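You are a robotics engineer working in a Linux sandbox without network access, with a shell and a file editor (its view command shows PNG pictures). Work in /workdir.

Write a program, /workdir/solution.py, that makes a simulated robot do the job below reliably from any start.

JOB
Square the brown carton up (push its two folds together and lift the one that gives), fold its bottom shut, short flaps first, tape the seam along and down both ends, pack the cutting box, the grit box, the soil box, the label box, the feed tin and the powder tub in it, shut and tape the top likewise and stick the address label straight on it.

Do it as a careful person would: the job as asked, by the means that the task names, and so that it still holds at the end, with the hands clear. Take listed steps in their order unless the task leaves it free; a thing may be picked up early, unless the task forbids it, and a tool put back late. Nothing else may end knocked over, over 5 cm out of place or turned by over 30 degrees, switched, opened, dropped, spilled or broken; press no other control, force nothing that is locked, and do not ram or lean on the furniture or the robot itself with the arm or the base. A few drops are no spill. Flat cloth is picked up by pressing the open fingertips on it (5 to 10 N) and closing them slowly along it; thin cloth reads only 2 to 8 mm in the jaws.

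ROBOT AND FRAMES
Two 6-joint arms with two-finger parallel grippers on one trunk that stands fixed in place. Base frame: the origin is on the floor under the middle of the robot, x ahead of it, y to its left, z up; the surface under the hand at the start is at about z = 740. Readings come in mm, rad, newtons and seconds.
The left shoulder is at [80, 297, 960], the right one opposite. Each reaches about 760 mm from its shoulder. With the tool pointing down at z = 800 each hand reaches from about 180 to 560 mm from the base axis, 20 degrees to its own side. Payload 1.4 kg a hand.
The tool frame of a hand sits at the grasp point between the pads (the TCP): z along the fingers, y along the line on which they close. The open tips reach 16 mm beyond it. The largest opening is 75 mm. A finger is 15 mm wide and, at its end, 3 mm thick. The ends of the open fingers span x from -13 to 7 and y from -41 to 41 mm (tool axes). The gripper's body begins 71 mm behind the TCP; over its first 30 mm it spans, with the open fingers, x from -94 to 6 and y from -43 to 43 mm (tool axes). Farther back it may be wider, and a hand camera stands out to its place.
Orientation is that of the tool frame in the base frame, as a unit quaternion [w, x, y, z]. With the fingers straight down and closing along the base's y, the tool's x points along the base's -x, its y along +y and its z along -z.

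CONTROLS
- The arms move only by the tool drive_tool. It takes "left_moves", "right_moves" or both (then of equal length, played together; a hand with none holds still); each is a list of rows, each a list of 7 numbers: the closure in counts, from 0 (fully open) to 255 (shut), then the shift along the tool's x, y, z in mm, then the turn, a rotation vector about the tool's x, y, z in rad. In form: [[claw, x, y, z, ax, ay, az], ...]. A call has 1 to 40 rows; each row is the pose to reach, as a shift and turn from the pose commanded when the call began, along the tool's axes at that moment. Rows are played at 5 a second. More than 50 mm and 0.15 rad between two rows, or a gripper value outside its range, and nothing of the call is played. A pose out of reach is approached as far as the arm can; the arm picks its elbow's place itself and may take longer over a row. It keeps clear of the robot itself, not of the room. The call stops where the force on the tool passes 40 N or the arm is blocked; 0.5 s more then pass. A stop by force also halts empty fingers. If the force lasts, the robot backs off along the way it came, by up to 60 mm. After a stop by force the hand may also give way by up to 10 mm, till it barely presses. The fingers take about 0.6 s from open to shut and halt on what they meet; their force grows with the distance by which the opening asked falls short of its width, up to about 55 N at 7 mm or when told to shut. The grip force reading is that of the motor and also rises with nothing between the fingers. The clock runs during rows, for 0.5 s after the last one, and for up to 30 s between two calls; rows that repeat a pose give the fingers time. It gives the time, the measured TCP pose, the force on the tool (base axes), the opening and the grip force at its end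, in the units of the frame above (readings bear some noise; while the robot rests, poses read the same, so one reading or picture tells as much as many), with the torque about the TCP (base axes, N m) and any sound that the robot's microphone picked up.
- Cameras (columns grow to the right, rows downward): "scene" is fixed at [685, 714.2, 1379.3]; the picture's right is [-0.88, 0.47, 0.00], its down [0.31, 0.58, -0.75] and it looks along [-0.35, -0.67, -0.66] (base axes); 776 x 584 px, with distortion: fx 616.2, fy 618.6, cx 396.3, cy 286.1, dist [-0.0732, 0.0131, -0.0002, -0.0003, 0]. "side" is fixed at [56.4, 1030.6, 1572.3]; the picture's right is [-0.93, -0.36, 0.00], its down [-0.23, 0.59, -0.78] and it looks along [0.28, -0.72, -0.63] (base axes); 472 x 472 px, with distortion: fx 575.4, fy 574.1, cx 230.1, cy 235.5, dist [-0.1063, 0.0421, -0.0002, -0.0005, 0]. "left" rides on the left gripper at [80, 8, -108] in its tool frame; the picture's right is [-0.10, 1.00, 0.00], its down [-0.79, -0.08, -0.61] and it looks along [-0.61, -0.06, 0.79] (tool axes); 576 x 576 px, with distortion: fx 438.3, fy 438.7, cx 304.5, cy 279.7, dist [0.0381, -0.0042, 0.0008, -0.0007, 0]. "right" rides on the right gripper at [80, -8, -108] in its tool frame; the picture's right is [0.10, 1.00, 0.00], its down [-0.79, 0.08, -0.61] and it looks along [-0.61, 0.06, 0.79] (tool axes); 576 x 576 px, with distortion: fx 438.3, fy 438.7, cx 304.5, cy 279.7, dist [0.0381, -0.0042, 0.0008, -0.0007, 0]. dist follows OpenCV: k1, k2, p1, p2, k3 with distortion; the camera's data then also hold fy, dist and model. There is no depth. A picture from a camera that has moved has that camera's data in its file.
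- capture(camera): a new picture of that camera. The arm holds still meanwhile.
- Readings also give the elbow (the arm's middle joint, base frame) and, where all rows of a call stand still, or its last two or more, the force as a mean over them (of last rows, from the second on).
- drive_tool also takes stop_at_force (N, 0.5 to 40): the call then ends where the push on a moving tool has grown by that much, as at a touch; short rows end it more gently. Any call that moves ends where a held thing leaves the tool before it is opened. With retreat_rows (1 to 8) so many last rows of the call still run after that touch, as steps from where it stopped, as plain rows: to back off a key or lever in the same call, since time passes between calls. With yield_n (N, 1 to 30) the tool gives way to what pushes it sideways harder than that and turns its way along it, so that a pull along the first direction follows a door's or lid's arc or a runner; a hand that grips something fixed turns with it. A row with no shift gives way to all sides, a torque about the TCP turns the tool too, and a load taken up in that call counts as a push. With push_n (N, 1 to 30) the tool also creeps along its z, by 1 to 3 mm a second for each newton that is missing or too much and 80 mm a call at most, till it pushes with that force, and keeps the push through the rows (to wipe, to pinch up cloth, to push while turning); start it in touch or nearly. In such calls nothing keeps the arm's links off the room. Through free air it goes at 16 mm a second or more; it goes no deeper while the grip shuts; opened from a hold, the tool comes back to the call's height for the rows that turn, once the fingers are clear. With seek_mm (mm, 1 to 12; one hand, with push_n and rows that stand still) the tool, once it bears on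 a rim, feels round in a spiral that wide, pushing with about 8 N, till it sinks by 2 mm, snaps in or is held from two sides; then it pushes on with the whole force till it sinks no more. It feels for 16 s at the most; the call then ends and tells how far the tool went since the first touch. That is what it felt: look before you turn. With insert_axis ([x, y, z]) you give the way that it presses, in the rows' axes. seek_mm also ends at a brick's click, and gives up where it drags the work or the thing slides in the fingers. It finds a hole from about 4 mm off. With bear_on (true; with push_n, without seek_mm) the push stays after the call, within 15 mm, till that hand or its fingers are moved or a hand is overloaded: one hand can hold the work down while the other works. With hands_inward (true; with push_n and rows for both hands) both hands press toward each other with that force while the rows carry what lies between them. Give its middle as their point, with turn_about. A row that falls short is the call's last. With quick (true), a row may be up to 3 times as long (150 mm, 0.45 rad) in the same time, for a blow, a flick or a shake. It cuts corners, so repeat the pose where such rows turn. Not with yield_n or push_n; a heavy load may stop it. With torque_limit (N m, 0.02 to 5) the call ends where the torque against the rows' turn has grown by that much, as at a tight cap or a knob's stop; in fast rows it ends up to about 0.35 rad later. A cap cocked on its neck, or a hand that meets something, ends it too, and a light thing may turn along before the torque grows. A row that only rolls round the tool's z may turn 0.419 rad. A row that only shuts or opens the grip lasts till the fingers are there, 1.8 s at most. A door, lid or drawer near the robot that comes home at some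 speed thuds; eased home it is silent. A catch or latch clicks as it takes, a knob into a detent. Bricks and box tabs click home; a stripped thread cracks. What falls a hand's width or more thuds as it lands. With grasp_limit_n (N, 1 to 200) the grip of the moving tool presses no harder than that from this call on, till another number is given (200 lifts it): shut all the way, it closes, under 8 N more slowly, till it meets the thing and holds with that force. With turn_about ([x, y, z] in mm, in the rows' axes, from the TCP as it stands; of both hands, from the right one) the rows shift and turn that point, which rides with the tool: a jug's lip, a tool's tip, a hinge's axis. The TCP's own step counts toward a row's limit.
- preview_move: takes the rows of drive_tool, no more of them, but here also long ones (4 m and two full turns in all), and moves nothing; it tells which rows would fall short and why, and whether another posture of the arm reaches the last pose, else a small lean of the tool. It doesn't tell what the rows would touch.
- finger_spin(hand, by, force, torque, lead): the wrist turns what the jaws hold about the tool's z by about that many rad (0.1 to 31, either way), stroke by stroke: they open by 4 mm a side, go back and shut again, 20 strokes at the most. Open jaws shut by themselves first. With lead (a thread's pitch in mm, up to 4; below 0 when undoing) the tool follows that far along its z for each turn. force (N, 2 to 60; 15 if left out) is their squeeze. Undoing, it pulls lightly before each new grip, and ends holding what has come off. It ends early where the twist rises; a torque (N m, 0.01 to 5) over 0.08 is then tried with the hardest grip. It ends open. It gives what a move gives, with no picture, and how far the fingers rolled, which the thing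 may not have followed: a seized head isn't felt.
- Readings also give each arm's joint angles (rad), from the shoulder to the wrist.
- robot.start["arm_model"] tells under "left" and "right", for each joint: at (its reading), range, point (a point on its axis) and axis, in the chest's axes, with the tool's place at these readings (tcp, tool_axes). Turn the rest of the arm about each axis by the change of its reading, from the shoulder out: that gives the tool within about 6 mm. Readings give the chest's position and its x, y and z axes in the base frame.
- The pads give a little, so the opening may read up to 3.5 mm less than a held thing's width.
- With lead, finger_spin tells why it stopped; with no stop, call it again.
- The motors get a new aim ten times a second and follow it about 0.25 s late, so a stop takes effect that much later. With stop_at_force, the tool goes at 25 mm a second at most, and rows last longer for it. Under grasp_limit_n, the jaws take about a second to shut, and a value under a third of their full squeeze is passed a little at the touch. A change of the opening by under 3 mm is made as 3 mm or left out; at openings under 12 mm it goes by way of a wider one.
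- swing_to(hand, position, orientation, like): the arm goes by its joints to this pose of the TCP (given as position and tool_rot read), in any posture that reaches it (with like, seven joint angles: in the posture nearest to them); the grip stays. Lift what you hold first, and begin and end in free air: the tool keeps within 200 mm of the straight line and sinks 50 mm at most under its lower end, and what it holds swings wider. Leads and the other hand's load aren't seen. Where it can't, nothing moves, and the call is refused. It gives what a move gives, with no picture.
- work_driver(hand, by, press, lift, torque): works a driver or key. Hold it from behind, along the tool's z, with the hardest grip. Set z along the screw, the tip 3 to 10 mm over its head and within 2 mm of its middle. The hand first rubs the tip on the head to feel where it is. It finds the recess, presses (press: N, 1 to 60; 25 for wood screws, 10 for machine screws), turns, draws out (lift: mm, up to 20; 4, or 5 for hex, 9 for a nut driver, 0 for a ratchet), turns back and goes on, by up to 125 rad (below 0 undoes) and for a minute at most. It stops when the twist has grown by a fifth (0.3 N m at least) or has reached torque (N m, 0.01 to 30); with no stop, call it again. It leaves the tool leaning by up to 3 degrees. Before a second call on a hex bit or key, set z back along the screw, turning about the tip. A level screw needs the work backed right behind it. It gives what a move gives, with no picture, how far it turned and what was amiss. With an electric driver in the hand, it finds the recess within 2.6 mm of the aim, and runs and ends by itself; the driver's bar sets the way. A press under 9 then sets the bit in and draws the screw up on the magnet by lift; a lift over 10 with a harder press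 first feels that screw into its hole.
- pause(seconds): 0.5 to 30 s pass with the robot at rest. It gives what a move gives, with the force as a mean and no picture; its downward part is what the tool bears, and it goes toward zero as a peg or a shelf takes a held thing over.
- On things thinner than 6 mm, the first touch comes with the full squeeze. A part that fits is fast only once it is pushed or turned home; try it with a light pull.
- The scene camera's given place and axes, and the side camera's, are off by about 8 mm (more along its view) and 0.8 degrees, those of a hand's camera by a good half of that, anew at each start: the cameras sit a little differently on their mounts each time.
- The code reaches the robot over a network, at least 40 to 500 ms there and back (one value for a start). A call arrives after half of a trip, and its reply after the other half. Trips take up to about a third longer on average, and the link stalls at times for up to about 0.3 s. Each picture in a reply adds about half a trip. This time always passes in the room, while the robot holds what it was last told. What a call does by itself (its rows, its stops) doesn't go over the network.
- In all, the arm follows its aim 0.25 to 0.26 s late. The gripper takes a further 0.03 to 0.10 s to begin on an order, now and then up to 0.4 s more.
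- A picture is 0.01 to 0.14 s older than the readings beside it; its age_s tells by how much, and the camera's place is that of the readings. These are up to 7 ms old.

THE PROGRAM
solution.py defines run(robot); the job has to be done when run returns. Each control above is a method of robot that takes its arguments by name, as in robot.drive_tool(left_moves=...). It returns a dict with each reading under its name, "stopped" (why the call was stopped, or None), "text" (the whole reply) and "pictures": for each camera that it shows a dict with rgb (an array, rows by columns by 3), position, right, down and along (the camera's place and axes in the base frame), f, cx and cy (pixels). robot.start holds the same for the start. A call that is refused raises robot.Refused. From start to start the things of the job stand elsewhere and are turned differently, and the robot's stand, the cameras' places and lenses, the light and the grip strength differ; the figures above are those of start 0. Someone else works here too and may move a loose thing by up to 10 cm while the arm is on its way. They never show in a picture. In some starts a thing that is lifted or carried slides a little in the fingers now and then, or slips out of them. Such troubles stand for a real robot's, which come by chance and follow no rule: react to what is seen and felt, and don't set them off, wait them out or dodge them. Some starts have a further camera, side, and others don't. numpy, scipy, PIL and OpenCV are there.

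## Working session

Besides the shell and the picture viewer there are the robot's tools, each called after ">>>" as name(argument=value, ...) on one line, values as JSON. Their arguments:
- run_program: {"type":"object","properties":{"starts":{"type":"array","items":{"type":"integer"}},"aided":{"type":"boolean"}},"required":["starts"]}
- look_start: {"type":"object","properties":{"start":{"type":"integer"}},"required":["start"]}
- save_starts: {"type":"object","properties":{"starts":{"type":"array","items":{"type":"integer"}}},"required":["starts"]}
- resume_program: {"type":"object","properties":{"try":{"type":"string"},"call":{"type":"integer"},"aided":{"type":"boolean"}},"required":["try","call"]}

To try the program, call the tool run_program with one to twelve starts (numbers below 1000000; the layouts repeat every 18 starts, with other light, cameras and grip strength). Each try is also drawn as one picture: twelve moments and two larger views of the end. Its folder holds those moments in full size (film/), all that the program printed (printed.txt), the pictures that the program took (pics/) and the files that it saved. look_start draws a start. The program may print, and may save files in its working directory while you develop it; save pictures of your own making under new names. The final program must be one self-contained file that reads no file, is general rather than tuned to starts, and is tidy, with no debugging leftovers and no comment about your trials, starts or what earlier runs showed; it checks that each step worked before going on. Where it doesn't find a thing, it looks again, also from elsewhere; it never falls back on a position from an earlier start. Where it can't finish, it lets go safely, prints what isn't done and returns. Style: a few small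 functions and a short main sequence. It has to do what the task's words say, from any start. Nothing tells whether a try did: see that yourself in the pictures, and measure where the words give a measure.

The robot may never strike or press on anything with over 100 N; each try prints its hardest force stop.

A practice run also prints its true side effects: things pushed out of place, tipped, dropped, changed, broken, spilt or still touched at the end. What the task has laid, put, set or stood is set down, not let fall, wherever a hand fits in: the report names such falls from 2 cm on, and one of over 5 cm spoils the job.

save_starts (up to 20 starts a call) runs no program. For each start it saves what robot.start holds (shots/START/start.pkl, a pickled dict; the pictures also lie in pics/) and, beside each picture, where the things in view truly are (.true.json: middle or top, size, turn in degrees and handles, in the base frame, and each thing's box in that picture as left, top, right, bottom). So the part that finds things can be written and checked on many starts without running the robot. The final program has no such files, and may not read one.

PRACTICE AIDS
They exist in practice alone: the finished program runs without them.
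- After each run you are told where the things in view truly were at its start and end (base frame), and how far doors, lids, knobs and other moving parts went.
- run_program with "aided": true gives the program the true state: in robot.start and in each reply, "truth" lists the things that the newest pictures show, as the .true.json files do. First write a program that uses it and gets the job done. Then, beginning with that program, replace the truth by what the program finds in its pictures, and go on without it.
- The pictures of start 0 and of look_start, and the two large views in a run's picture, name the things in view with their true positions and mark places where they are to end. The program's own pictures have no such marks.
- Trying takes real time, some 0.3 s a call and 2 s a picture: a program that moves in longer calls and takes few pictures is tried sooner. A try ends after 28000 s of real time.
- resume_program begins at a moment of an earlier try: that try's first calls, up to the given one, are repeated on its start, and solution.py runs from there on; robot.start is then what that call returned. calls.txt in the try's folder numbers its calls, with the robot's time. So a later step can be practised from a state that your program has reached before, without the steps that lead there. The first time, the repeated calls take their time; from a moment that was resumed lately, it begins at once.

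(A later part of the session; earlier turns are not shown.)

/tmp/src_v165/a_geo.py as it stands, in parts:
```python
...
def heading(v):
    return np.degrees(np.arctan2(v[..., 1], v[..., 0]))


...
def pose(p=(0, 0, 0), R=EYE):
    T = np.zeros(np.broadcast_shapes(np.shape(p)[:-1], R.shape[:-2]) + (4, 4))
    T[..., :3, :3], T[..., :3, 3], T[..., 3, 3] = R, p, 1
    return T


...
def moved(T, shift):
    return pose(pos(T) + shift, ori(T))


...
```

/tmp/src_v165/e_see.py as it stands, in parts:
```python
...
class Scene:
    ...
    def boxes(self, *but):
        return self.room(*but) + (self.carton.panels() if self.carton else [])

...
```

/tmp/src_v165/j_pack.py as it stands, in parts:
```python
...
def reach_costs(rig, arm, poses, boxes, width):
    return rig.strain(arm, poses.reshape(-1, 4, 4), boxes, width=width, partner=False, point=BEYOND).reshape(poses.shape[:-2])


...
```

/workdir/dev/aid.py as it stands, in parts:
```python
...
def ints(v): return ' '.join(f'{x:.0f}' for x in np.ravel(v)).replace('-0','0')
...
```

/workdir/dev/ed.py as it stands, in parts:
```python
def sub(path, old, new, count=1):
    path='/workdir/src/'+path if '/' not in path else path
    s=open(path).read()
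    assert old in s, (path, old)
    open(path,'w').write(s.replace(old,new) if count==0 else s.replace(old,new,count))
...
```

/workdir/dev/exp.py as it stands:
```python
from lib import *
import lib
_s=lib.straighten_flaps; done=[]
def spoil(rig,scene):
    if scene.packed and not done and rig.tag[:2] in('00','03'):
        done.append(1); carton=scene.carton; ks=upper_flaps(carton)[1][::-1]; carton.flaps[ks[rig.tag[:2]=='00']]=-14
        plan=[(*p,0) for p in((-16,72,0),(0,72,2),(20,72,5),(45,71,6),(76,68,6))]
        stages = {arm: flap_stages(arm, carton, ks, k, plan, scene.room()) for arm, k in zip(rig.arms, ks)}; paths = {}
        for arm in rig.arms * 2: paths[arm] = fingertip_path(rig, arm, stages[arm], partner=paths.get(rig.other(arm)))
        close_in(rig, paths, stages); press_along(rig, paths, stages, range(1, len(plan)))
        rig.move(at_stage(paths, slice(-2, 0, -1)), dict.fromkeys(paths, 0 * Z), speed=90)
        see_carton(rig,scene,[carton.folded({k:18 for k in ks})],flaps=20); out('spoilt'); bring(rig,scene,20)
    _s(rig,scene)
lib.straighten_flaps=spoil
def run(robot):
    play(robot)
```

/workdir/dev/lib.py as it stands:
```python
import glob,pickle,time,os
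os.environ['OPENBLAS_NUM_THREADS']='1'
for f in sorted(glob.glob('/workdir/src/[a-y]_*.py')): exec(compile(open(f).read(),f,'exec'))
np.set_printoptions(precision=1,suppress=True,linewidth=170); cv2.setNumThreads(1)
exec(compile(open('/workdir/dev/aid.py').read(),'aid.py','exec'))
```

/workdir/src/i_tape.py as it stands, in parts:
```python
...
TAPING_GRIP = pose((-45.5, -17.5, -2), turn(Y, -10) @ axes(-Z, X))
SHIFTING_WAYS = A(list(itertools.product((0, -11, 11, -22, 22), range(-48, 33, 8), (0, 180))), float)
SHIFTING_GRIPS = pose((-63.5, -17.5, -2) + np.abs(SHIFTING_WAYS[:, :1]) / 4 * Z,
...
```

```bash
cd /workdir/dev; cat > /tmp/e.py <<'E'
from ed import *
sub('i_tape.py',"(0, -11, 11, -22, 22)","(0, -11, -22, -33)")
E
PYTHONPATH=. python3 /tmp/e.py; cat aid.py | head -150
```

```text
# practice helpers
import resource,copy
LOG=Record(rig=None,gauge=np.eye(4),line=[],keep=True,quiet=False,verbose=False,flaps=0,corner=0)
def out(*a):
    flush(); print(*a)
def flush():
    if LOG.line: builtins.print('    '+' '.join(LOG.line)); LOG.line=[]
import builtins
def print(*a,**k):
    if LOG.line: l=LOG.line; LOG.line=[]; builtins.print('    '+' '.join(l))
    builtins.print(*a,**k)
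def ints(v): return ' '.join(f'{x:.0f}' for x in np.ravel(v)).replace('-0','0')
_call=Rig.call
def call(s,name,**k):
    s.n=getattr(s,'n',0)+1; r=_call(s,name,**k); s.last=r; LOG.rig=s
    for t in r.get('truth',[]) if r.get('pictures') else []: s.__dict__.setdefault('truth',{})[t['name'].replace('brown carton ','')]=dict(t,n=s.n,clock=s.clock)
    if name=='drive_tool':
        extra=[l for l in r['text'].split('\n') if not l.startswith(('left_','right_','chest','clock','stops so far','left joints','right joints'))]
        for l in [l for l in extra if l.replace(', rip','')!='heard: rip']: LOG.quiet or LOG.line.append(f'<{s.n} '+(l.replace('heard: ','')[:26] if l.startswith('heard') else re.sub(r'out of reach, approached as far as the arm can: row.*?: |; short.*|the force on the tool passed its limit | \(the readings.*|; the commanded.*','',l)[:80])+'>')
    return r
Rig.call=call
TRUE={GUN:'green tape gun',FEEDER:'address label'}
def true_numbers(rig,name):
    t=rig.truth.get(TRUE.get(name,name))
    if not t: return None
    T=pose(t['centre'],turn(Z,float(t['yaw'])+90*(name==FEEDER)))
    if name==FEEDER: T=T@inv(LABEL_AT)
    return getattr(rig,'gauge',np.eye(4))@T
def truth_of(s):
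    import json; t={}
    for f in glob.glob(f'/workdir/shots/{s}/pics/*.true.json'): t.update({x['name'].replace('brown carton ',''):x for x in json.load(open(f))['things']})
    return t
def truth_carton(t):
    th=[v['now'] if k!='back wall' else 180-v['now'] for k,v in t.items() if k.endswith('wall')]
    c=Carton(pose(),np.mean(th) if th else 2); P=[];Q=[]
    for k,n in enumerate(('right','back','left','front')):
        key=n+' wall' if n!='front' else 'brown carton'
        if key in t: P.append(pos(c.wall(k))); Q.append(t[key]['centre'])
        for j,e in ((k,'bottom'),(k+4,'top')):
            if f'{n} {e} flap' in t:
                v=t[f'{n} {e} flap']; c.flaps[j]=v['now']; P+=[pos(c.flap(j)),apply(c.flap(j),43*Z)]; Q+=[v['pivot'],v['centre']]
    P,Q=A(P),A(Q); R=Rotation.align_vectors(Q-Q.mean(0),P-P.mean(0))[0].as_matrix(); c.T=pose(Q.mean(0)-R@P.mean(0),R); return c
def true_carton(rig,shoot=False):
    if shoot: [rig.shoot(c) for c in rig.fixed]
    last=max(v.get('clock',0) for v in rig.truth.values()); t={k:v for k,v in rig.truth.items() if v.get('clock',0)>last-(.1 if shoot else 9)}; c=truth_carton(t)
    for j in range(8):
        k=('right','back','left','front')[j%4]+(' bottom flap',' top flap')[j//4]
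        if k not in t and k in rig.truth: c.flaps[j]=rig.truth[k]['now']
    c.T=getattr(rig,'gauge',np.eye(4))@c.T; return c
def slim(shots):
    o=[]
    for s in shots:
        c=copy.copy(s); c.__dict__={k:v for k,v in vars(s).items() if k not in('spots','looks')}; c.rgb=cv2.imencode('.png',s.rgb)[1]; o.append(c)
    return o
def fat(shots):
    for s in shots: s.rgb=cv2.imdecode(s.rgb,1)
    return shots
def keep(kind,shots,**d):
    rig=LOG.rig
    if LOG.keep and len(shots)<20: pickle.dump(Record(shots=slim(shots),**d),open(f'/workdir/dev/looks/{rig.tag}_{rig.n:04}_{kind}.pkl','wb'))
def note(kind,*a):
    rig=LOG.rig
    if rig is None: return
    has=bool(getattr(rig,'truth',None)) and hasattr(rig,'gauge')
    try:
        if kind=='cost':
            if a[1]>4 or LOG.verbose or len(a)>2 or a[0][-1]=='>': LOG.line.append(f'{a[0]}:{a[1]:.0f}'+(f'({ints(a[2])})' if len(a)>2 else ''))
        elif kind=='thing':
            name,n,q,shots=a; T=true_numbers(rig,name) if has else None
            e=[0,0,0] if T is None else [*(n[:2]-pos(T)[:2]),0 if SIZES[name][0]==SIZES[name][1] else (n[2]-heading(T[:3,0])+90)%180-90]
            if len(shots)<20 and (np.abs(e).max()>2.5 or q<.22 or LOG.verbose): LOG.line.append(f'[{name[:7]} {rig.n} e{ints(e)} q{100*q:.0f}/{len(shots)}]')
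            keep('thing',shots,name=name,found=n,quality=q,true=T)
        elif kind=='carton':
            c,guess,q,shots=a; t=true_carton(rig) if has else c; up=slice(0,4) if c.T[2,2]>0 else slice(4,8); lyingc=abs(c.T[2,2])<.5
            e=norm(pos(c.T)-pos(t.T))>4 or apart(ori(c.T),ori(t.T))>1.5 or q<.55; g=norm(pos(guess.T)-pos(t.T))>9 or apart(ori(guess.T),ori(t.T))>4
            if not(e or g or LOG.verbose or not has): LOG.line.append(f'c{rig.n}'+(f'({ints(pos(t.T)[:2])} h{heading(t.T[:3,0])%180:.0f} k{t.corner:.0f}'+('' if lyingc else f' f{ints(t.flaps[up])}')+')' if abs(t.flaps-LOG.flaps).max()>6 or abs(t.corner-LOG.corner)>6 else '')); LOG.flaps,LOG.corner=t.flaps,t.corner
            else: out(f'  c{rig.n} at {ints(pos(t.T)[:2])} h{heading(t.T[:3,0])%180:.0f} k{t.corner:.0f}'+(f' f[{ints(t.flaps)}]' if t.corner>20 else '')+f' | guess {ints((pos(guess.T)-pos(t.T)))} r{apart(ori(guess.T),ori(t.T)):.0f} | seen {ints(pos(c.T)-pos(t.T))} r{apart(ori(c.T),ori(t.T)):.0f} k{c.corner-t.corner:.0f}'+('' if lyingc else f' f[{ints((c.flaps-t.flaps)[up])}]')+f' q{100*q:.0f}/{len(shots)}')
            keep('carton',shots,found=c,guess=guess,quality=q,true=t)
        elif kind=='tape':
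            LOG.line.append(f'[tape '+' '.join(''.join(str(min(9,int(10*v))) for v in r) for r in a[0])+']'); keep('tape',a[2],carton=a[1])
        elif kind=='label':
            LOG.line.append(f'[label {ints(a[0])} q{100*a[1]:.0f}]'); keep('label',a[2],found=a[0],quality=a[1])
        elif kind=='grip':
            if abs(a[1]-a[2])>3.5: LOG.line.append(f'[grip {a[0]} {a[1]:.0f}/{a[2]:.0f}]')
        else: LOG.line.append(f'[{kind} '+' '.join(ints(x) if not isinstance(x,str) else x for x in a)+']')
    except Exception as e: out('note failed',kind,repr(e))
def stamp(r): return f"{r.get('clock',0):.2f}_{r['left_position'][0]:.1f}_{r['right_position'][0]:.1f}"
def save(rig,scene,i,**more):
    if 'left_position' not in rig.last or 'clock' not in rig.last: rig.wait(.5)
    d={k:v for k,v in vars(rig).items() if k not in('robot','last','shots')}; pickle.dump((d,scene,i,more),open(f'/workdir/dev/states/{rig.tag}_{i}_{rig.n}_{stamp(rig.last)}.pkl','wb'))
def load(robot,pat=None):
    fs=sorted(glob.glob(f'/workdir/dev/states/{pat or "*"}.pkl'),key=os.path.getmtime)[::-1]; num=lambda s:A(s.split('_')[-3:],float)
    f=fs[0] if pat else min(fs,key=lambda f:norm(num(f[:-4])-num(stamp(robot.start))))
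    if not pat: print('=== load',os.path.basename(f),stamp(robot.start))
    d,scene,i,more=pickle.load(open(f,'rb')); rig=Rig.__new__(Rig); rig.__dict__.update(d); rig.robot=robot; rig.heard=set(); rig.errors={n:rig.error[k] for n,k in SLOTS.items()}; [(setattr(a,'error',rig.errors[a.hand]),a.__dict__.setdefault('held',None)) for a in rig.arms]
    if not hasattr(scene,'fixtures'): scene.fixtures=[scene.board,box(pose((400,min(scene.home[1,3]-265 if scene.home is not None else -650,-650)-200,1100)),(1600,400,1200))]; scene.handy=scene.things[GUN].T
    [t.__dict__.setdefault('shifts',0) for t in scene.things.values()]
    if robot: rig.take(robot.start); rig.last=robot.start
    LOG.rig=rig; return rig,scene,i
def begin(robot):
    if robot.start.get('clock',0)>0: return load(robot)
    rig=Rig(robot); rig.truth={t['name'].replace('brown carton ',''):dict(t,n=0) for t in robot.start.get('truth',[])}
    cam=robot.start['pictures']['scene']['position']; rig.tag=f'{int(round(cam[0]*10))}'
    scene=find_things(rig); c=pos(scene.carton.T)
    lay=int(np.argmin([norm(A(truth_of(i).get('brown carton',{'centre':[0]*3})['centre'])[:2]+[0,-85]-c[:2])+sum(norm(A(truth_of(i)[n]['centre'])-pos(scene.things[n].T)) if n in truth_of(i) else 15 for n in GOODS) for i in range(18)]))
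    rig.tag=f'{lay:02}-{rig.tag}'
    if rig.truth:
        names=[n for n in SIZES if true_numbers(rig,n) is not None and n!=FEEDER]; f=A([pos(scene.things[n].T) for n in names]+[c]); t=A([pos(true_numbers(rig,n)) for n in names]+[pos(true_carton(rig).T)]); f[:,2]=t[:,2]=0
        R=Rotation.align_vectors(f-f.mean(0),t-t.mean(0))[0].as_matrix(); rig.gauge=pose(f.mean(0)-R@t.mean(0),R); worst=norm(apply(rig.gauge,t)-f).max()
    else: worst=0
    out(f'=== {rig.tag} cams {rig.fixed} y{cam[1]:.0f} worst {worst:.0f} near {scene.near:.0f}'); return rig,scene,0
def play(robot,stop=99,retry=True):
    t0=time.time(); rig,scene,first=begin(robot)
    try:
        for i,step in list(enumerate(STEPS))[first:stop]:
            save(rig,scene,i); out(f'{i} {step.__name__} @{rig.n}'); persist(rig,scene,step) if retry else step(rig,scene)
        save(rig,scene,min(stop,len(STEPS)))
        if stop>=len(STEPS): clear_hands(rig,scene)
        out('DONE',end:='')
    except Failed as e: out('FAILED',rig.n,repr(e))
    finally: out(f'  end @{rig.n} sim {rig.clock:.0f} real {time.time()-t0:.0f} cpu {time.process_time():.0f} mem {resource.getrusage(0).ru_maxrss//1024}')
    return rig,scene
def snap(rig,c):
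    p=rig.shoot(c); rig.__dict__.setdefault('shots',[]).append(p); return p
def sheet(ps,cols=4,h=400,name='a'):
    ims=[np.ascontiguousarray((p.rgb if hasattr(p,'rgb') else p)[...,::-1]) for p in ps]; ims=[cv2.resize(i,(i.shape[1]*h//i.shape[0],h),interpolation=cv2.INTER_AREA) for i in ims]
    rows=[np.hstack(ims[i:i+cols]) for i in range(0,len(ims),cols)]; w=max(r.shape[1] for r in rows)
    cv2.imwrite(f'/workdir/pics/{name}.png',np.vstack([np.pad(r,((0,0),(0,w-r.shape[1]),(0,0))) for r in rows]))
def drawn(shot,*sets):
    im=shot.rgb.copy()
    for bs,col in sets:
        for b in bs:
            P=shot.project(apply(b.T,A(list(itertools.product((-1,1),repeat=3)))*b.half)); cv2.polylines(im,[cv2.convexHull(np.int32(P.clip(-3000,3000)))],True,col)
    return im
def looks(pat):
    for f in sorted(glob.glob(f'/workdir/dev/looks/{pat}.pkl')):
        d=pickle.load(open(f,'rb')); fat(d.shots); d.file=os.path.basename(f)[:-4]; yield d
def brief(rig,tag='',*arms):
    out(f'{tag} [{rig.n}]',' | '.join(f"{a.hand[0]} {ints(apply(a.T,a.point))} e{ints(apply(a.T,a.point)-apply(a.aim,a.point))} r{apart(ori(a.T),ori(a.aim)):.0f} F{ints(a.felt)} w{a.opening:.0f}" for a in arms or rig.arms))
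def dirs(p): return [(int(heading(T[:3,2])),int(angle(T[:3,2],-Z)),int(heading(T[:3,0]))) for T in p]
def dataset(pat="*",k=0,n=1):
    for f in sorted(glob.glob(f"/workdir/dev/set/{pat}.pkl"))[k::n]: yield pickle.load(open(f,'rb'))
def trace(cams=(),split=True,when=lambda rig:True):
    """prints the state after every stage of every move"""
    _move=Rig.move
    def move(s,paths,forces=None,widths=None,**k):
        n=max(len(np.reshape(p,(-1,4,4))) for p in paths.values())
        if not when(s) or (n>9 and not forces): return _move(s,paths,forces,widths=widths,**k)
        for i in range(n) if split else [None]:
            pick=lambda d,sh:d and {a:(v if i is None else np.broadcast_to(v,(n,)+sh)[i]) for a,v in d.items()}
```

```bash
cd /workdir; cat >> dev/exp.py <<'E'
_p=lib.plan_gun_shift; forced=[-22,-33]
def plan(rig,scene,place):
    g,goal=_p(rig,scene,place)
    if rig.tag[:2] in('05','07') and forced:
        r=forced.pop(0); now=scene.things[GUN].T; goal=moved(now,A([-30,25,0])*(1 if forced else -1))
        c=np.max([reach_costs(rig,rig.right,moved(T@SHIFTING_GRIPS,A([0,55])[:,None,None]*Z),scene.boxes(GUN)+[box(T@pose((40,7,0)),(100,100,44))],60).max(0) for T in (now,goal)],0)+1000*(SHIFTING_WAYS[:,0]!=r)+abs(SHIFTING_WAYS[:,1])/24
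        out('forced',r,c.min(),SHIFTING_WAYS[c.argmin()],ints(pos(goal)),heading(goal[:3,0]),'from',ints(pos(now))); g=SHIFTING_GRIPS[c.argmin()]
    else: out('gun at',ints(pos(scene.things[GUN].T)),round(heading(scene.things[GUN].T[:3,0])))
    return g,goal
lib.plan_gun_shift=plan
E
rm -f dev/log* pics/a.png; cat dev/stub.py; cp dev/stub.py solution.py
```

```text
import sys; sys.path.insert(0,'/workdir/dev')
def run(robot):
    import contextlib, traceback, os
    with open(f'/workdir/dev/log_{os.getpid()}.txt','a',buffering=1) as f, contextlib.redirect_stdout(f):
        try:
            import exp
            exp.run(robot)
        except Exception: traceback.print_exc(file=f)
```

>>> run_program(starts=[53,54,57,59,60,61], aided=true)

```text
start 53: the program ran to its end; ended at 1828 s after 896 calls; force stops 0; side effects: none; picture: runs/166_start53/film.png
truly, at the start (base frame, mm): brown carton middle [415.0, 95.0, 742.0], turned -90.0 degrees; cutting box middle [236.0, 433.0, 760.0], turned -103.0 degrees; brown carton inside top [370.0, 96.0, 828.0], turned -90.0 degrees; grit box middle [309.0, 307.0, 759.0], turned -97.0 degrees; soil box middle [366.0, 438.0, 760.0], turned 56.0 degrees; label box middle [417.0, 323.0, 752.0], turned 128.0 degrees; feed tin middle [512.0, 347.0, 759.0], turned -120.0 degrees; powder tub middle [513.0, 461.0, 760.0], turned 161.0 degrees; address label middle [667.0, -128.0, 815.0], turned -83.0 degrees; brown carton back bottom flap middle [320.0, -74.0, 752.0], turned to 0.0 degrees (shut 90.0, open 0.0); brown carton front bottom flap middle [321.0, 96.0, 742.0], turned to 0.0 degrees (shut 90.0, open 0.0); brown carton left bottom flap middle [325.0, 131.0, 749.0], turned to 0.0 degrees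 (shut 90.0, open 0.0); brown carton back wall middle [414.0, -74.0, 752.0], turned to 178.0 degrees (shut 90.0, open 0.0); brown carton left wall middle [415.0, 131.0, 749.0], turned to 2.0 degrees (shut 90.0, open 0.0); brown carton back top flap middle [508.0, -75.0, 752.0], turned to 0.0 degrees (shut 90.0, open 0.0); brown carton front top flap middle [509.0, 95.0, 742.0], turned to 0.0 degrees (shut 90.0, open 0.0)
truly, at the end (base frame, mm): brown carton middle [474.0, 94.0, 792.0], turned -76.0 degrees; address label middle [427.0, 84.0, 845.0], turned 14.0 degrees; brown carton left top flap middle [369.0, 150.0, 839.0], turned to 89.9 degrees (shut 90.0, open 0.0); brown carton left wall middle [359.0, 192.0, 792.0], turned to 90.8 degrees (shut 90.0, open 0.0); green tape gun middle [397.0, -305.0, 769.0], turned 16.0 degrees; brown carton back top flap middle [347.0, 65.0, 843.0], turned to 89.9 degrees (shut 90.0, open 0.0); brown carton front top flap middle [432.0, 83.0, 843.0], turned to 90.2 degrees (shut 90.0, open 0.0); brown carton back wall middle [305.0, 54.0, 792.0], turned to 89.2 degrees (shut 90.0, open 0.0); brown carton right wall middle [419.0, -44.0, 792.0], turned to 90.8 degrees (shut 90.0, open 0.0); brown carton right top flap middle [409.0, -2.0, 839.0], turned to 89.9 degrees (shut 90.0, open 0.0)
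truly, parts that move: brown carton back bottom flap turns from 90 (shut) to 0 (open) degrees: 0 at the start, -1.5 to 90.4 on the way, 90 at the end; brown carton front bottom flap turns from 90 (shut) to 0 (open) degrees: 0 at the start, -2.5 to 90.4 on the way, 90 at the end; brown carton left bottom flap turns from 90 (shut) to 0 (open) degrees: 0 at the start, 0 to 157 on the way, 89.7 at the end; brown carton back wall turns from 90 (shut) to 0 (open) degrees: 178 at the start, 45 to 178 on the way, 89.2 at the end; brown carton left wall turns from 90 (shut) to 0 (open) degrees: 2 at the start, 2 to 135 on the way, 90.8 at the end; brown carton back top flap turns from 90 (shut) to 0 (open) degrees: 0 at the start, -0.6 to 90.3 on the way, 89.9 at the end; brown carton front top flap turns from 90 (shut) to 0 (open) degrees: 0 at the start, -0.1 to 90.3 on the way, 90.2 at the end; brown carton right bottom flap turns from 90 (shut) to 0 (open) degrees: -0 at the start, -0 to 154.3 on the way, 89.7 at the end

start 54: the program ran to its end; ended at 1848 s after 902 calls; force stops 1, the hardest at 53 N; side effects: none; picture: runs/166_start54/film.png
truly, at the start (base frame, mm): brown carton middle [429.0, 21.0, 742.0], turned -90.0 degrees; cutting box middle [272.0, 385.0, 760.0], turned 95.0 degrees; brown carton inside top [384.0, 21.0, 828.0], turned -90.0 degrees; grit box middle [316.0, 240.0, 759.0], turned 174.0 degrees; soil box middle [412.0, 363.0, 760.0], turned -18.0 degrees; label box middle [443.0, 209.0, 752.0], turned 26.0 degrees; feed tin middle [526.0, 367.0, 759.0], turned 14.0 degrees; powder tub middle [561.0, 184.0, 760.0], turned 93.0 degrees; address label middle [611.0, -191.0, 815.0], turned -98.0 degrees;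 brown carton front bottom flap middle [335.0, 22.0, 742.0], turned to 0.0 degrees (shut 90.0, open 0.0); brown carton left bottom flap middle [339.0, 57.0, 749.0], turned to 0.0 degrees (shut 90.0, open 0.0); brown carton back bottom flap middle [334.0, -148.0, 752.0], turned to 0.0 degrees (shut 90.0, open 0.0); brown carton left wall middle [429.0, 56.0, 749.0], turned to 2.0 degrees (shut 90.0, open 0.0); brown carton back wall middle [428.0, -149.0, 752.0], turned to 178.0 degrees (shut 90.0, open 0.0); brown carton left top flap middle [519.0, 56.0, 749.0], turned to 0.0 degrees (shut 90.0, open 0.0); brown carton front top flap middle [523.0, 21.0, 742.0], turned to 0.0 degrees (shut 90.0, open 0.0)
truly, at the end (base frame, mm): brown carton middle [478.0, 94.0, 792.0], turned -82.0 degrees; address label middle [435.0, 87.0, 845.0], turned 8.0 degrees; brown carton left top flap middle [380.0, 162.0, 839.0], turned to 90.0 degrees (shut 90.0, open 0.0); brown carton left wall middle [375.0, 205.0, 792.0], turned to 91.3 degrees (shut 90.0, open 0.0); green tape gun middle [387.0, -446.0, 769.0], turned 21.0 degrees; brown carton back top flap middle [348.0, 81.0, 843.0], turned to 89.9 degrees (shut 90.0, open 0.0); brown carton back wall middle [305.0, 75.0, 792.0], turned to 88.7 degrees (shut 90.0, open 0.0); brown carton front top flap middle [435.0, 88.0, 843.0], turned to 90.2 degrees (shut 90.0, open 0.0); brown carton back bottom flap middle [348.0, 81.0, 742.0], turned to 90.0 degrees (shut 90.0, open 0.0); brown carton right top flap middle [403.0, 6.0, 839.0], turned to 90.0 degrees (shut 90.0, open 0.0); brown carton right wall middle [407.0, -36.0, 792.0], turned to 91.3 degrees (shut 90.0, open 0.0)
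truly, parts that move: brown carton front bottom flap turns from 90 (shut) to 0 (open) degrees: 0 at the start, -5.9 to 90.4 on the way, 90 at the end; brown carton left bottom flap turns from 90 (shut) to 0 (open) degrees: 0 at the start, 0 to 157.4 on the way, 89.7 at the end; brown carton back bottom flap turns from 90 (shut) to 0 (open) degrees: 0 at the start, -3.9 to 90.4 on the way, 90 at the end; brown carton left wall turns from 90 (shut) to 0 (open) degrees: 2 at the start, 2 to 135 on the way, 91.3 at the end; brown carton back wall turns from 90 (shut) to 0 (open) degrees: 178 at the start, 45 to 178 on the way, 88.7 at the end; brown carton left top flap turns from 90 (shut) to 0 (open) degrees: 0 at the start, -3.7 to 125.8 on the way, 90 at the end; brown carton front top flap turns from 90 (shut) to 0 (open) degrees: 0 at the start, -28.8 to 90.3 on the way, 90.2 at the end; brown carton right bottom flap turns from 90 (shut) to 0 (open) degrees: -0 at the start, -0 to 152.6 on the way, 89.7 at the end

start 57: the program ran to its end; ended at 1275 s after 712 calls; force stops 0; side effects: none; picture: runs/166_start57/film.png
truly, at the start (base frame, mm): brown carton middle [363.0, -22.0, 742.0], turned -83.0 degrees; cutting box middle [454.0, 362.0, 760.0], turned -60.0 degrees; brown carton inside top [318.0, -27.0, 828.0], turned -83.0 degrees; grit box middle [364.0, 221.0, 759.0], turned 94.0 degrees; soil box middle [307.0, 348.0, 760.0], turned -125.0 degrees; label box middle [504.0, 251.0, 752.0], turned -174.0 degrees; feed tin middle [550.0, 342.0, 759.0], turned 15.0 degrees; powder tub middle [555.0, 182.0, 760.0], turned -164.0 degrees; address label middle [650.0, -217.0, 815.0], turned -112.0 degrees; brown carton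 left bottom flap middle [269.0, 2.0, 749.0], turned to 0.0 degrees (shut 90.0, open 0.0); brown carton front bottom flap middle [269.0, -33.0, 742.0], turned to 0.0 degrees (shut 90.0, open 0.0); brown carton left wall middle [358.0, 13.0, 749.0], turned to 2.0 degrees (shut 90.0, open 0.0); brown carton back bottom flap middle [290.0, -202.0, 752.0], turned to 0.0 degrees (shut 90.0, open 0.0); brown carton left top flap middle [448.0, 24.0, 749.0], turned to 0.0 degrees (shut 90.0, open 0.0); brown carton back wall middle [383.0, -191.0, 752.0], turned to 178.0 degrees (shut 90.0, open 0.0); brown carton front top flap middle [456.0, -11.0, 742.0], turned to 0.0 degrees (shut 90.0, open 0.0)
truly, at the end (base frame, mm): brown carton middle [468.0, 89.0, 792.0], turned -77.0 degrees; address label middle [423.0, 77.0, 845.0], turned 14.0 degrees; brown carton left top flap middle [366.0, 145.0, 839.0], turned to 89.9 degrees (shut 90.0, open 0.0); brown carton left wall middle [356.0, 187.0, 792.0], turned to 89.0 degrees (shut 90.0, open 0.0); brown carton back top flap middle [341.0, 58.0, 843.0], turned to 89.9 degrees (shut 90.0, open 0.0); brown carton front top flap middle [425.0, 80.0, 843.0], turned to 90.2 degrees (shut 90.0, open 0.0); green tape gun middle [461.0, -399.0, 769.0], turned 6.0 degrees; brown carton back wall middle [299.0, 48.0, 792.0], turned to 91.0 degrees (shut 90.0, open 0.0); brown carton right top flap middle [400.0, -8.0, 839.0], turned to 89.9 degrees (shut 90.0, open 0.0); brown carton right wall middle [410.0, -50.0, 792.0], turned to 89.0 degrees (shut 90.0, open 0.0)
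truly, parts that move: brown carton left bottom flap turns from 90 (shut) to 0 (open) degrees: 0 at the start, 0 to 156.7 on the way, 89.7 at the end; brown carton front bottom flap turns from 90 (shut) to 0 (open) degrees: 0 at the start, -4.1 to 90.4 on the way, 90 at the end; brown carton left wall turns from 90 (shut) to 0 (open) degrees: 2 at the start, 2 to 106.9 on the way, 89 at the end; brown carton back bottom flap turns from 90 (shut) to 0 (open) degrees: 0 at the start, -1.7 to 90.4 on the way, 90 at the end; brown carton left top flap turns from 90 (shut) to 0 (open) degrees: 0 at the start, -1.4 to 125.7 on the way, 89.9 at the end; brown carton back wall turns from 90 (shut) to 0 (open) degrees: 178 at the start, 45 to 178 on the way, 91 at the end; brown carton front top flap turns from 90 (shut) to 0 (open) degrees: 0 at the start, -35 to 90.3 on the way, 90.2 at the end; brown carton right bottom flap turns from 90 (shut) to 0 (open) degrees: -0 at the start, -0 to 153.8 on the way, 89.7 at the end

start 59: the program ran to its end; ended at 1423 s after 747 calls; force stops 0; side effects: none; picture: runs/166_start59/film.png
truly, at the start (base frame, mm): brown carton middle [450.0, -51.0, 742.0], turned -115.0 degrees; cutting box middle [375.0, 316.0, 760.0], turned -102.0 degrees; brown carton inside top [410.0, -32.0, 828.0], turned -115.0 degrees; grit box middle [418.0, 154.0, 759.0], turned 144.0 degrees; soil box middle [567.0, 254.0, 760.0], turned 174.0 degrees; label box middle [483.0, 375.0, 752.0], turned -17.0 degrees; feed tin middle [619.0, 29.0, 759.0], turned 3.0 degrees; powder tub middle [556.0, 147.0, 760.0], turned 39.0 degrees; address label middle [745.0, -257.0, 815.0], turned -80.0 degrees; brown carton back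 bottom flap middle [293.0, -165.0, 752.0], turned to 0.0 degrees (shut 90.0, open 0.0); brown carton front bottom flap middle [365.0, -11.0, 742.0], turned to 0.0 degrees (shut 90.0, open 0.0); brown carton back wall middle [378.0, -205.0, 752.0], turned to 178.0 degrees (shut 90.0, open 0.0); brown carton left bottom flap middle [384.0, 19.0, 749.0], turned to 0.0 degrees (shut 90.0, open 0.0); brown carton left wall middle [465.0, -19.0, 749.0], turned to 2.0 degrees (shut 90.0, open 0.0); brown carton back top flap middle [463.0, -245.0, 752.0], turned to 0.0 degrees (shut 90.0, open 0.0); brown carton right top flap middle [445.0, -275.0, 745.0], turned to -0.0 degrees (shut 90.0, open 0.0)
truly, at the end (base frame, mm): brown carton middle [487.0, 26.0, 792.0], turned -81.0 degrees; address label middle [445.0, 18.0, 845.0], turned 10.0 degrees; brown carton left top flap middle [389.0, 90.0, 839.0], turned to 89.9 degrees (shut 90.0, open 0.0); brown carton left wall middle [382.0, 133.0, 792.0], turned to 89.8 degrees (shut 90.0, open 0.0); brown carton right top flap middle [413.0, -65.0, 839.0], turned to 89.9 degrees (shut 90.0, open 0.0); brown carton right wall middle [420.0, -108.0, 792.0], turned to 89.8 degrees (shut 90.0, open 0.0); brown carton back top flap middle [358.0, 6.0, 843.0], turned to 89.9 degrees (shut 90.0, open 0.0); brown carton front top flap middle [444.0, 19.0, 843.0], turned to 90.2 degrees (shut 90.0, open 0.0); brown carton back wall middle [315.0, -1.0, 792.0], turned to 90.2 degrees (shut 90.0, open 0.0)
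truly, parts that move: brown carton back bottom flap turns from 90 (shut) to 0 (open) degrees: 0 at the start, -2.1 to 90.5 on the way, 90 at the end; brown carton front bottom flap turns from 90 (shut) to 0 (open) degrees: 0 at the start, -2.9 to 90.5 on the way, 90 at the end; brown carton back wall turns from 90 (shut) to 0 (open) degrees: 178 at the start, 45 to 178 on the way, 90.2 at the end; brown carton left bottom flap turns from 90 (shut) to 0 (open) degrees: 0 at the start, 0 to 157.9 on the way, 89.7 at the end; brown carton left wall turns from 90 (shut) to 0 (open) degrees: 2 at the start, 2 to 101.1 on the way, 89.8 at the end; brown carton back top flap turns from 90 (shut) to 0 (open) degrees: 0 at the start, 0 to 90.3 on the way, 89.9 at the end; brown carton right top flap turns from 90 (shut) to 0 (open) degrees: -0 at the start, -0 to 121.4 on the way, 89.9 at the end; brown carton right bottom flap turns from 90 (shut) to 0 (open) degrees: -0 at the start, -0 to 154 on the way, 89.7 at the end

start 60: the program ran to its end; ended at 1422 s after 670 calls; force stops 0; side effects: none; picture: runs/166_start60/film.png
truly, at the start (base frame, mm): brown carton middle [325.0, 15.0, 742.0], turned -90.0 degrees; cutting box middle [208.0, 409.0, 760.0], turned 83.0 degrees; brown carton inside top [280.0, 15.0, 828.0], turned -90.0 degrees; grit box middle [230.0, 225.0, 759.0], turned 0.0 degrees; soil box middle [389.0, 348.0, 760.0], turned 179.0 degrees; label box middle [424.0, 193.0, 752.0], turned 152.0 degrees; feed tin middle [524.0, 159.0, 759.0], turned 12.0 degrees; powder tub middle [535.0, 385.0, 760.0], turned 158.0 degrees; address label middle [550.0, -210.0, 815.0], turned -90.0 degrees; brown carton front bottom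 flap middle [231.0, 15.0, 742.0], turned to 0.0 degrees (shut 90.0, open 0.0); brown carton left bottom flap middle [235.0, 50.0, 749.0], turned to 0.0 degrees (shut 90.0, open 0.0); brown carton left wall middle [325.0, 50.0, 749.0], turned to 2.0 degrees (shut 90.0, open 0.0); brown carton back bottom flap middle [231.0, -155.0, 752.0], turned to 0.0 degrees (shut 90.0, open 0.0); brown carton back wall middle [325.0, -155.0, 752.0], turned to 178.0 degrees (shut 90.0, open 0.0); brown carton left top flap middle [415.0, 50.0, 749.0], turned to 0.0 degrees (shut 90.0, open 0.0); brown carton front top flap middle [419.0, 15.0, 742.0], turned to 0.0 degrees (shut 90.0, open 0.0)
truly, at the end (base frame, mm): brown carton middle [481.0, 51.0, 792.0], turned -82.0 degrees; address label middle [439.0, 43.0, 845.0], turned 9.0 degrees; green tape gun middle [360.0, -410.0, 769.0], turned 10.0 degrees; brown carton left top flap middle [382.0, 119.0, 839.0], turned to 90.0 degrees (shut 90.0, open 0.0); brown carton left wall middle [377.0, 162.0, 792.0], turned to 92.1 degrees (shut 90.0, open 0.0); brown carton back top flap middle [351.0, 38.0, 843.0], turned to 89.9 degrees (shut 90.0, open 0.0); brown carton right top flap middle [408.0, -36.0, 839.0], turned to 90.0 degrees (shut 90.0, open 0.0); brown carton right wall middle [412.0, -79.0, 792.0], turned to 92.1 degrees (shut 90.0, open 0.0); brown carton front top flap middle [439.0, 45.0, 843.0], turned to 90.2 degrees (shut 90.0, open 0.0); brown carton back wall middle [309.0, 32.0, 792.0], turned to 87.9 degrees (shut 90.0, open 0.0)
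truly, parts that move: brown carton front bottom flap turns from 90 (shut) to 0 (open) degrees: 0 at the start, 0 to 90.3 on the way, 90 at the end; brown carton left bottom flap turns from 90 (shut) to 0 (open) degrees: 0 at the start, 0 to 155.1 on the way, 89.7 at the end; brown carton left wall turns from 90 (shut) to 0 (open) degrees: 2 at the start, 2 to 100.2 on the way, 92.1 at the end; brown carton back bottom flap turns from 90 (shut) to 0 (open) degrees: 0 at the start, 0 to 90.3 on the way, 90 at the end; brown carton back wall turns from 90 (shut) to 0 (open) degrees: 178 at the start, 45 to 178 on the way, 87.9 at the end; brown carton left top flap turns from 90 (shut) to 0 (open) degrees: 0 at the start, -0.8 to 126 on the way, 90 at the end; brown carton front top flap turns from 90 (shut) to 0 (open) degrees: 0 at the start, 0 to 90.3 on the way, 90.2 at the end; brown carton back top flap turns from 90 (shut) to 0 (open) degrees: 0 at the start, -0.1 to 90.3 on the way, 89.9 at the end

start 61: the program ran to its end; ended at 1424 s after 707 calls; force stops 0; side effects: none; picture: runs/166_start61/film.png
truly, at the start (base frame, mm): brown carton middle [433.0, 44.0, 742.0], turned -104.0 degrees; cutting box middle [296.0, 263.0, 760.0], turned 123.0 degrees; brown carton inside top [390.0, 55.0, 828.0], turned -104.0 degrees; grit box middle [475.0, 398.0, 759.0], turned -86.0 degrees; soil box middle [392.0, 247.0, 760.0], turned 89.0 degrees; label box middle [250.0, 163.0, 752.0], turned 169.0 degrees; feed tin middle [603.0, 365.0, 759.0], turned 42.0 degrees; powder tub middle [500.0, 240.0, 760.0], turned -151.0 degrees; address label middle [625.0, -250.0, 815.0], turned -87.0 degrees; brown carton back bottom flap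 middle [302.0, -98.0, 752.0], turned to 0.0 degrees (shut 90.0, open 0.0); brown carton front bottom flap middle [342.0, 67.0, 742.0], turned to 0.0 degrees (shut 90.0, open 0.0); brown carton left bottom flap middle [354.0, 100.0, 749.0], turned to 0.0 degrees (shut 90.0, open 0.0); brown carton back wall middle [393.0, -121.0, 752.0], turned to 178.0 degrees (shut 90.0, open 0.0); brown carton left wall middle [442.0, 79.0, 749.0], turned to 2.0 degrees (shut 90.0, open 0.0); brown carton back top flap middle [484.0, -143.0, 752.0], turned to 0.0 degrees (shut 90.0, open 0.0); brown carton front top flap middle [525.0, 22.0, 742.0], turned to 0.0 degrees (shut 90.0, open 0.0)
truly, at the end (base frame, mm): brown carton middle [467.0, 25.0, 792.0], turned -83.0 degrees; address label middle [424.0, 18.0, 845.0], turned 8.0 degrees; brown carton left top flap middle [372.0, 91.0, 839.0], turned to 89.9 degrees (shut 90.0, open 0.0); brown carton left wall middle [366.0, 133.0, 792.0], turned to 88.8 degrees (shut 90.0, open 0.0); brown carton right top flap middle [390.0, -66.0, 839.0], turned to 89.9 degrees (shut 90.0, open 0.0); brown carton right wall middle [396.0, -109.0, 792.0], turned to 88.8 degrees (shut 90.0, open 0.0); green tape gun middle [456.0, -425.0, 769.0], turned -9.0 degrees; brown carton back top flap middle [338.0, 5.0, 843.0], turned to 89.9 degrees (shut 90.0, open 0.0); brown carton front top flap middle [424.0, 19.0, 843.0], turned to 90.1 degrees (shut 90.0, open 0.0); brown carton back wall middle [295.0, 0.0, 792.0], turned to 91.2 degrees (shut 90.0, open 0.0)
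truly, parts that move: brown carton back bottom flap turns from 90 (shut) to 0 (open) degrees: 0 at the start, -2.5 to 90.5 on the way, 90 at the end; brown carton front bottom flap turns from 90 (shut) to 0 (open) degrees: 0 at the start, -4.2 to 90.4 on the way, 90 at the end; brown carton left bottom flap turns from 90 (shut) to 0 (open) degrees: 0 at the start, 0 to 155.1 on the way, 89.7 at the end; brown carton back wall turns from 90 (shut) to 0 (open) degrees: 178 at the start, 45 to 178 on the way, 91.2 at the end; brown carton left wall turns from 90 (shut) to 0 (open) degrees: 2 at the start, 2 to 135 on the way, 88.8 at the end; brown carton back top flap turns from 90 (shut) to 0 (open) degrees: 0 at the start, -0.1 to 90.3 on the way, 89.9 at the end; brown carton front top flap turns from 90 (shut) to 0 (open) degrees: 0 at the start, 0 to 90.3 on the way, 90.1 at the end; brown carton right bottom flap turns from 90 (shut) to 0 (open) degrees: -0 at the start, -0 to 153.5 on the way, 89.7 at the end
```

```bash
cd /workdir; mkdir -p /tmp/logs166; cp dev/log_* /tmp/logs166/; rm -rf /tmp/src_v166; cp -r src /tmp/src_v166; python3 dev/show.py | cut -c1-1300
```

```text
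c67 at 374 -103 h97 k2 | guess 56 -12 0 r7 | seen 0 0 0 r0 k0 q89/32 
=== 03-5962 ['scene', 'side'] 2 near 254 |0@68 
gun at 464 -395 769 6 |1@85 |2@129 pinch:57 |3@153 |4@172 [T] |5@244  c281 at 442 -19 h141 k89 f[90 90 90 90 0 1 0 1] | guess -30 -41 0 r3 | seen -1 1 0 r0 k1 f[1 2 1 1] q81/4 |6@282 soill:10 cuttl:15 gritl:12 gritl:13 [grit bo 441 e3 -21 3 q24/1] |7@469 
spoilt |8@536 tip:16 roll:33(-75 0 78) <584 l-arm> [astray left -69 12 -23 18] [T] |9@618 
gun at 492 -459 769 41 |10@657 [label 2 2 1 12 q68] [label -1 1 1 q73]
DONE  end @712 sim 1275
c67 at 403 -128 h65 k2 | guess 27 13 0 r25 | seen 0 0 0 r0 k0 q82/32 
=== 05-7702 ['scene', 'side'] 2 near 283 |0@68 
forced -22 8.315755101241631 [-22. -48. 0.] 527 -406 769 0.5383239194040516 from 557 -431 769 [tape gu 70 e4 -6 -1 q19/1]
forced -33 22.00737045073251 [-33. -48. 0.] 574 -446 769 -0.8295989224776819 from 544 -421 769 [tape gu 86 e11 -4 -1 q19/1] [astray right 17 0 23 5]
gun at 608 -473 769 -18 |1@137  [ahead 2 2] [ahead 34 -14] [ahead 62 -35] [ahead 3 3] [ahead 34 -1] [ahead 62 -8] [ahead 88 -11] [ahead 100 -14] c210 at 385 -201 h75 k90 f[0 0 0 0 0 0 0 0] | guess 19 66 0 r1 | seen 1 0 0 r0 k1 q67/4 |2@211 |3@233 |4@253 [T] |5@324 |6@362 soill:14 cuttl:31 gritl:17 |7@539 |8@576 [T] |9@656 
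gun at 560 -457 769 47 |10@693 [label 4 -2 -2 13 q56] [label -1 -2 1 q65]
DONE  end @747 sim 1423
c73 at 408 6 h89 k2 | guess 22 -120 0 r1 | seen 0 0 0 r0 k0 q89/32 
=== 17-5110 ['scene', 'side'] 2 near 200 |0@74 
gun at 390 -309 769 16 |1@94  |2@139 |3@162 |4@183 [gun 3 -1 -7 0 56] [gun -24 0 0 -2 11]
Trouble: the tape gun does not sit in the hand as it should [astray right 16 2 12 5] [tape gu 244 e-56 -55 0 q33/1] [tape gu 248 e116 30 2 q12/3]
gun at 431 -469 769 16 [tape gu 263 e-108 -27 1 q17/3] <302 stopped in row 38 (right hand): the held thing left the tool>
Trouble: something slipped out of the right hand [T] |5@319 tip:10 <338 l-body> |6@357 powdl>:23 feedl>:16 feedr:13 cuttl:16 [cutting 524 e-2 -13 1 q28/1 36 36 37 36 36 37 36 36 36] gritl>:13 gritl>:13 label:16 [feel 31 31 32 32 31 31 32 33 31] |7@675 |8@694 <703 l-arm> <705 r-arm> 
gun at 445 -424 769 136 [tape gu 740 e-113 -75 58 q17/3] [gun 3 -1 -7 0 56] <773 stopped in row 3 (left hand): the arm was blocked (hand on something outside)>
Trouble: the tape gun is held up router:1048 <776 the left forearm leant on something, up to 5 N> [T] |9@792 
gun at 324 -502 769 14 
gun at 413 -308 769 17 |10@844 [label 3 -1 -1 13 q65] [label 0 2 0 q56]
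DONE  end @896 sim 1828
c85 at 316 -68 h90 k2 | guess 114 -47 0 r0 | seen 0 0 0 r0 k0 q86/32 
=== 06-6357 ['scene', 'side'] 2 near 170 |0@86 
gun at 350 -409 769 10 |1@103 |2@146 pinch:20 |3@168 tip:10 |4@189 router:17 [T] |5@257 |6@295 cuttl:14 [cutting 401 e4 40 3 q21/1] gritl>:13 |7@483 |8@504 router:13 [T] |9@586 
gun at 309 -480 769 15 |10@619 [label 4 1 0 12 q67] [label -5 -2 1 q76]
DONE  end @670 sim 1422
c67 at 429 -59 h90 k2 | guess 1 -56 0 r0 | seen 0 0 0 r0 k0 q88/32 
=== 00-6586 ['scene', 'side'] 1 near 232 |0@68 
gun at 398 -442 769 21 [tape gu 70 e14 1 -1 q15/1] |1@91 |2@136 |3@158 tip:12 |4@179  c196 at 408 -63 h140 k91 f[92 90 94 90 0 0 0 0] | guess -3 2 0 r1 | seen 0 -6 0 r1 k-0 f[-2 0 -4 0] q48/3 [T] |5@249 |6@286 soill:24 cuttl:28 gritl:29 gritl:29 |7@462 c477 at 377 -79 h148 k91 f[90 90 90 90 -1 43 -1 1] | guess 29 25 0 r8 | seen 0 0 0 r0 k-0 f[-1 -39 3 2] q65/4
spoilt tip:26 <503 stopped in row 5 (left hand): at 53 N>
Trouble: a flap does not give lead:22(0 -30 30 0) lead:24(0 -30 30 0) tip:27
Trouble: a flap does not give lead:22(0 -30 30 0) lead:10(0 -30 60 180) <586 r-body> |8@618 tip:12 tip:12 <637 stopped in row 20 (left hand): the arm was blocked (hand on something outside)> <656 stopped in row 10 (left hand): the arm was blocked (hand on something outside)> [wall -86 68 rip snap] [strip broke ] [astray left 15 -2 17 4] <692 stopped in row 10 (left hand): the arm was blocked (hand on something outside)> [wall 55]
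Trouble: the carton is not where it was seen routel:53 c713 at 322 -25 h104 k91 f[90 90 90 90 88 48 88 46] | guess 76 -45 0 r37 | seen 2 0 0 r0 k0 f[11 -1 -7 -2] q72/4 <777 snap, rip> [T] |9@795 
gun at 399 -500 769 26 [tape gu 814 e8 6 1 q15/1] <818 stopped in row 3 (right hand): the held thing left the tool>
Trouble: something slipped out of the right hand 
gun at 400 -504 769 28 [tape gu 835 e11 1 -2 q16/1] |10@850 [label 3 3 0 14 q71] [label -3 -2 -1 q66]
DONE  end @902 sim 1848
c67 at 420 -38 h76 k2 | guess 10 -77 0 r14 | seen 0 0 0 r0 k0 q91/32 
=== 07-7180 ['scene', 'side'] 2 near 210 |0@68 
forced -22 3.379207723718424 [-22. -48. 0.] 434 -392 769 -6.201759552972475 from 464 -417 769 [tape gu 70 e6 -5 -1 q16/1]
forced -33 4.319499297472911 [-33. -48. 0.] 481 -431 769 -7.185289741777906 from 451 -406 769 [tape gu 89 e7 -3 0 q16/1]
gun at 522 -469 769 1 |1@118 |2@164 |3@187 |4@207 [T] |5@279 |6@317 label:15 cuttl:14 gritl:14 [grit bo 469 e9 -15 17 q22/1] |7@500 |8@536 [T] |9@616 
gun at 456 -501 769 35 |10@653 [label 2 0 0 14 q67] [label -2 -1 1 q66]
DONE  end @707 sim 1424
```

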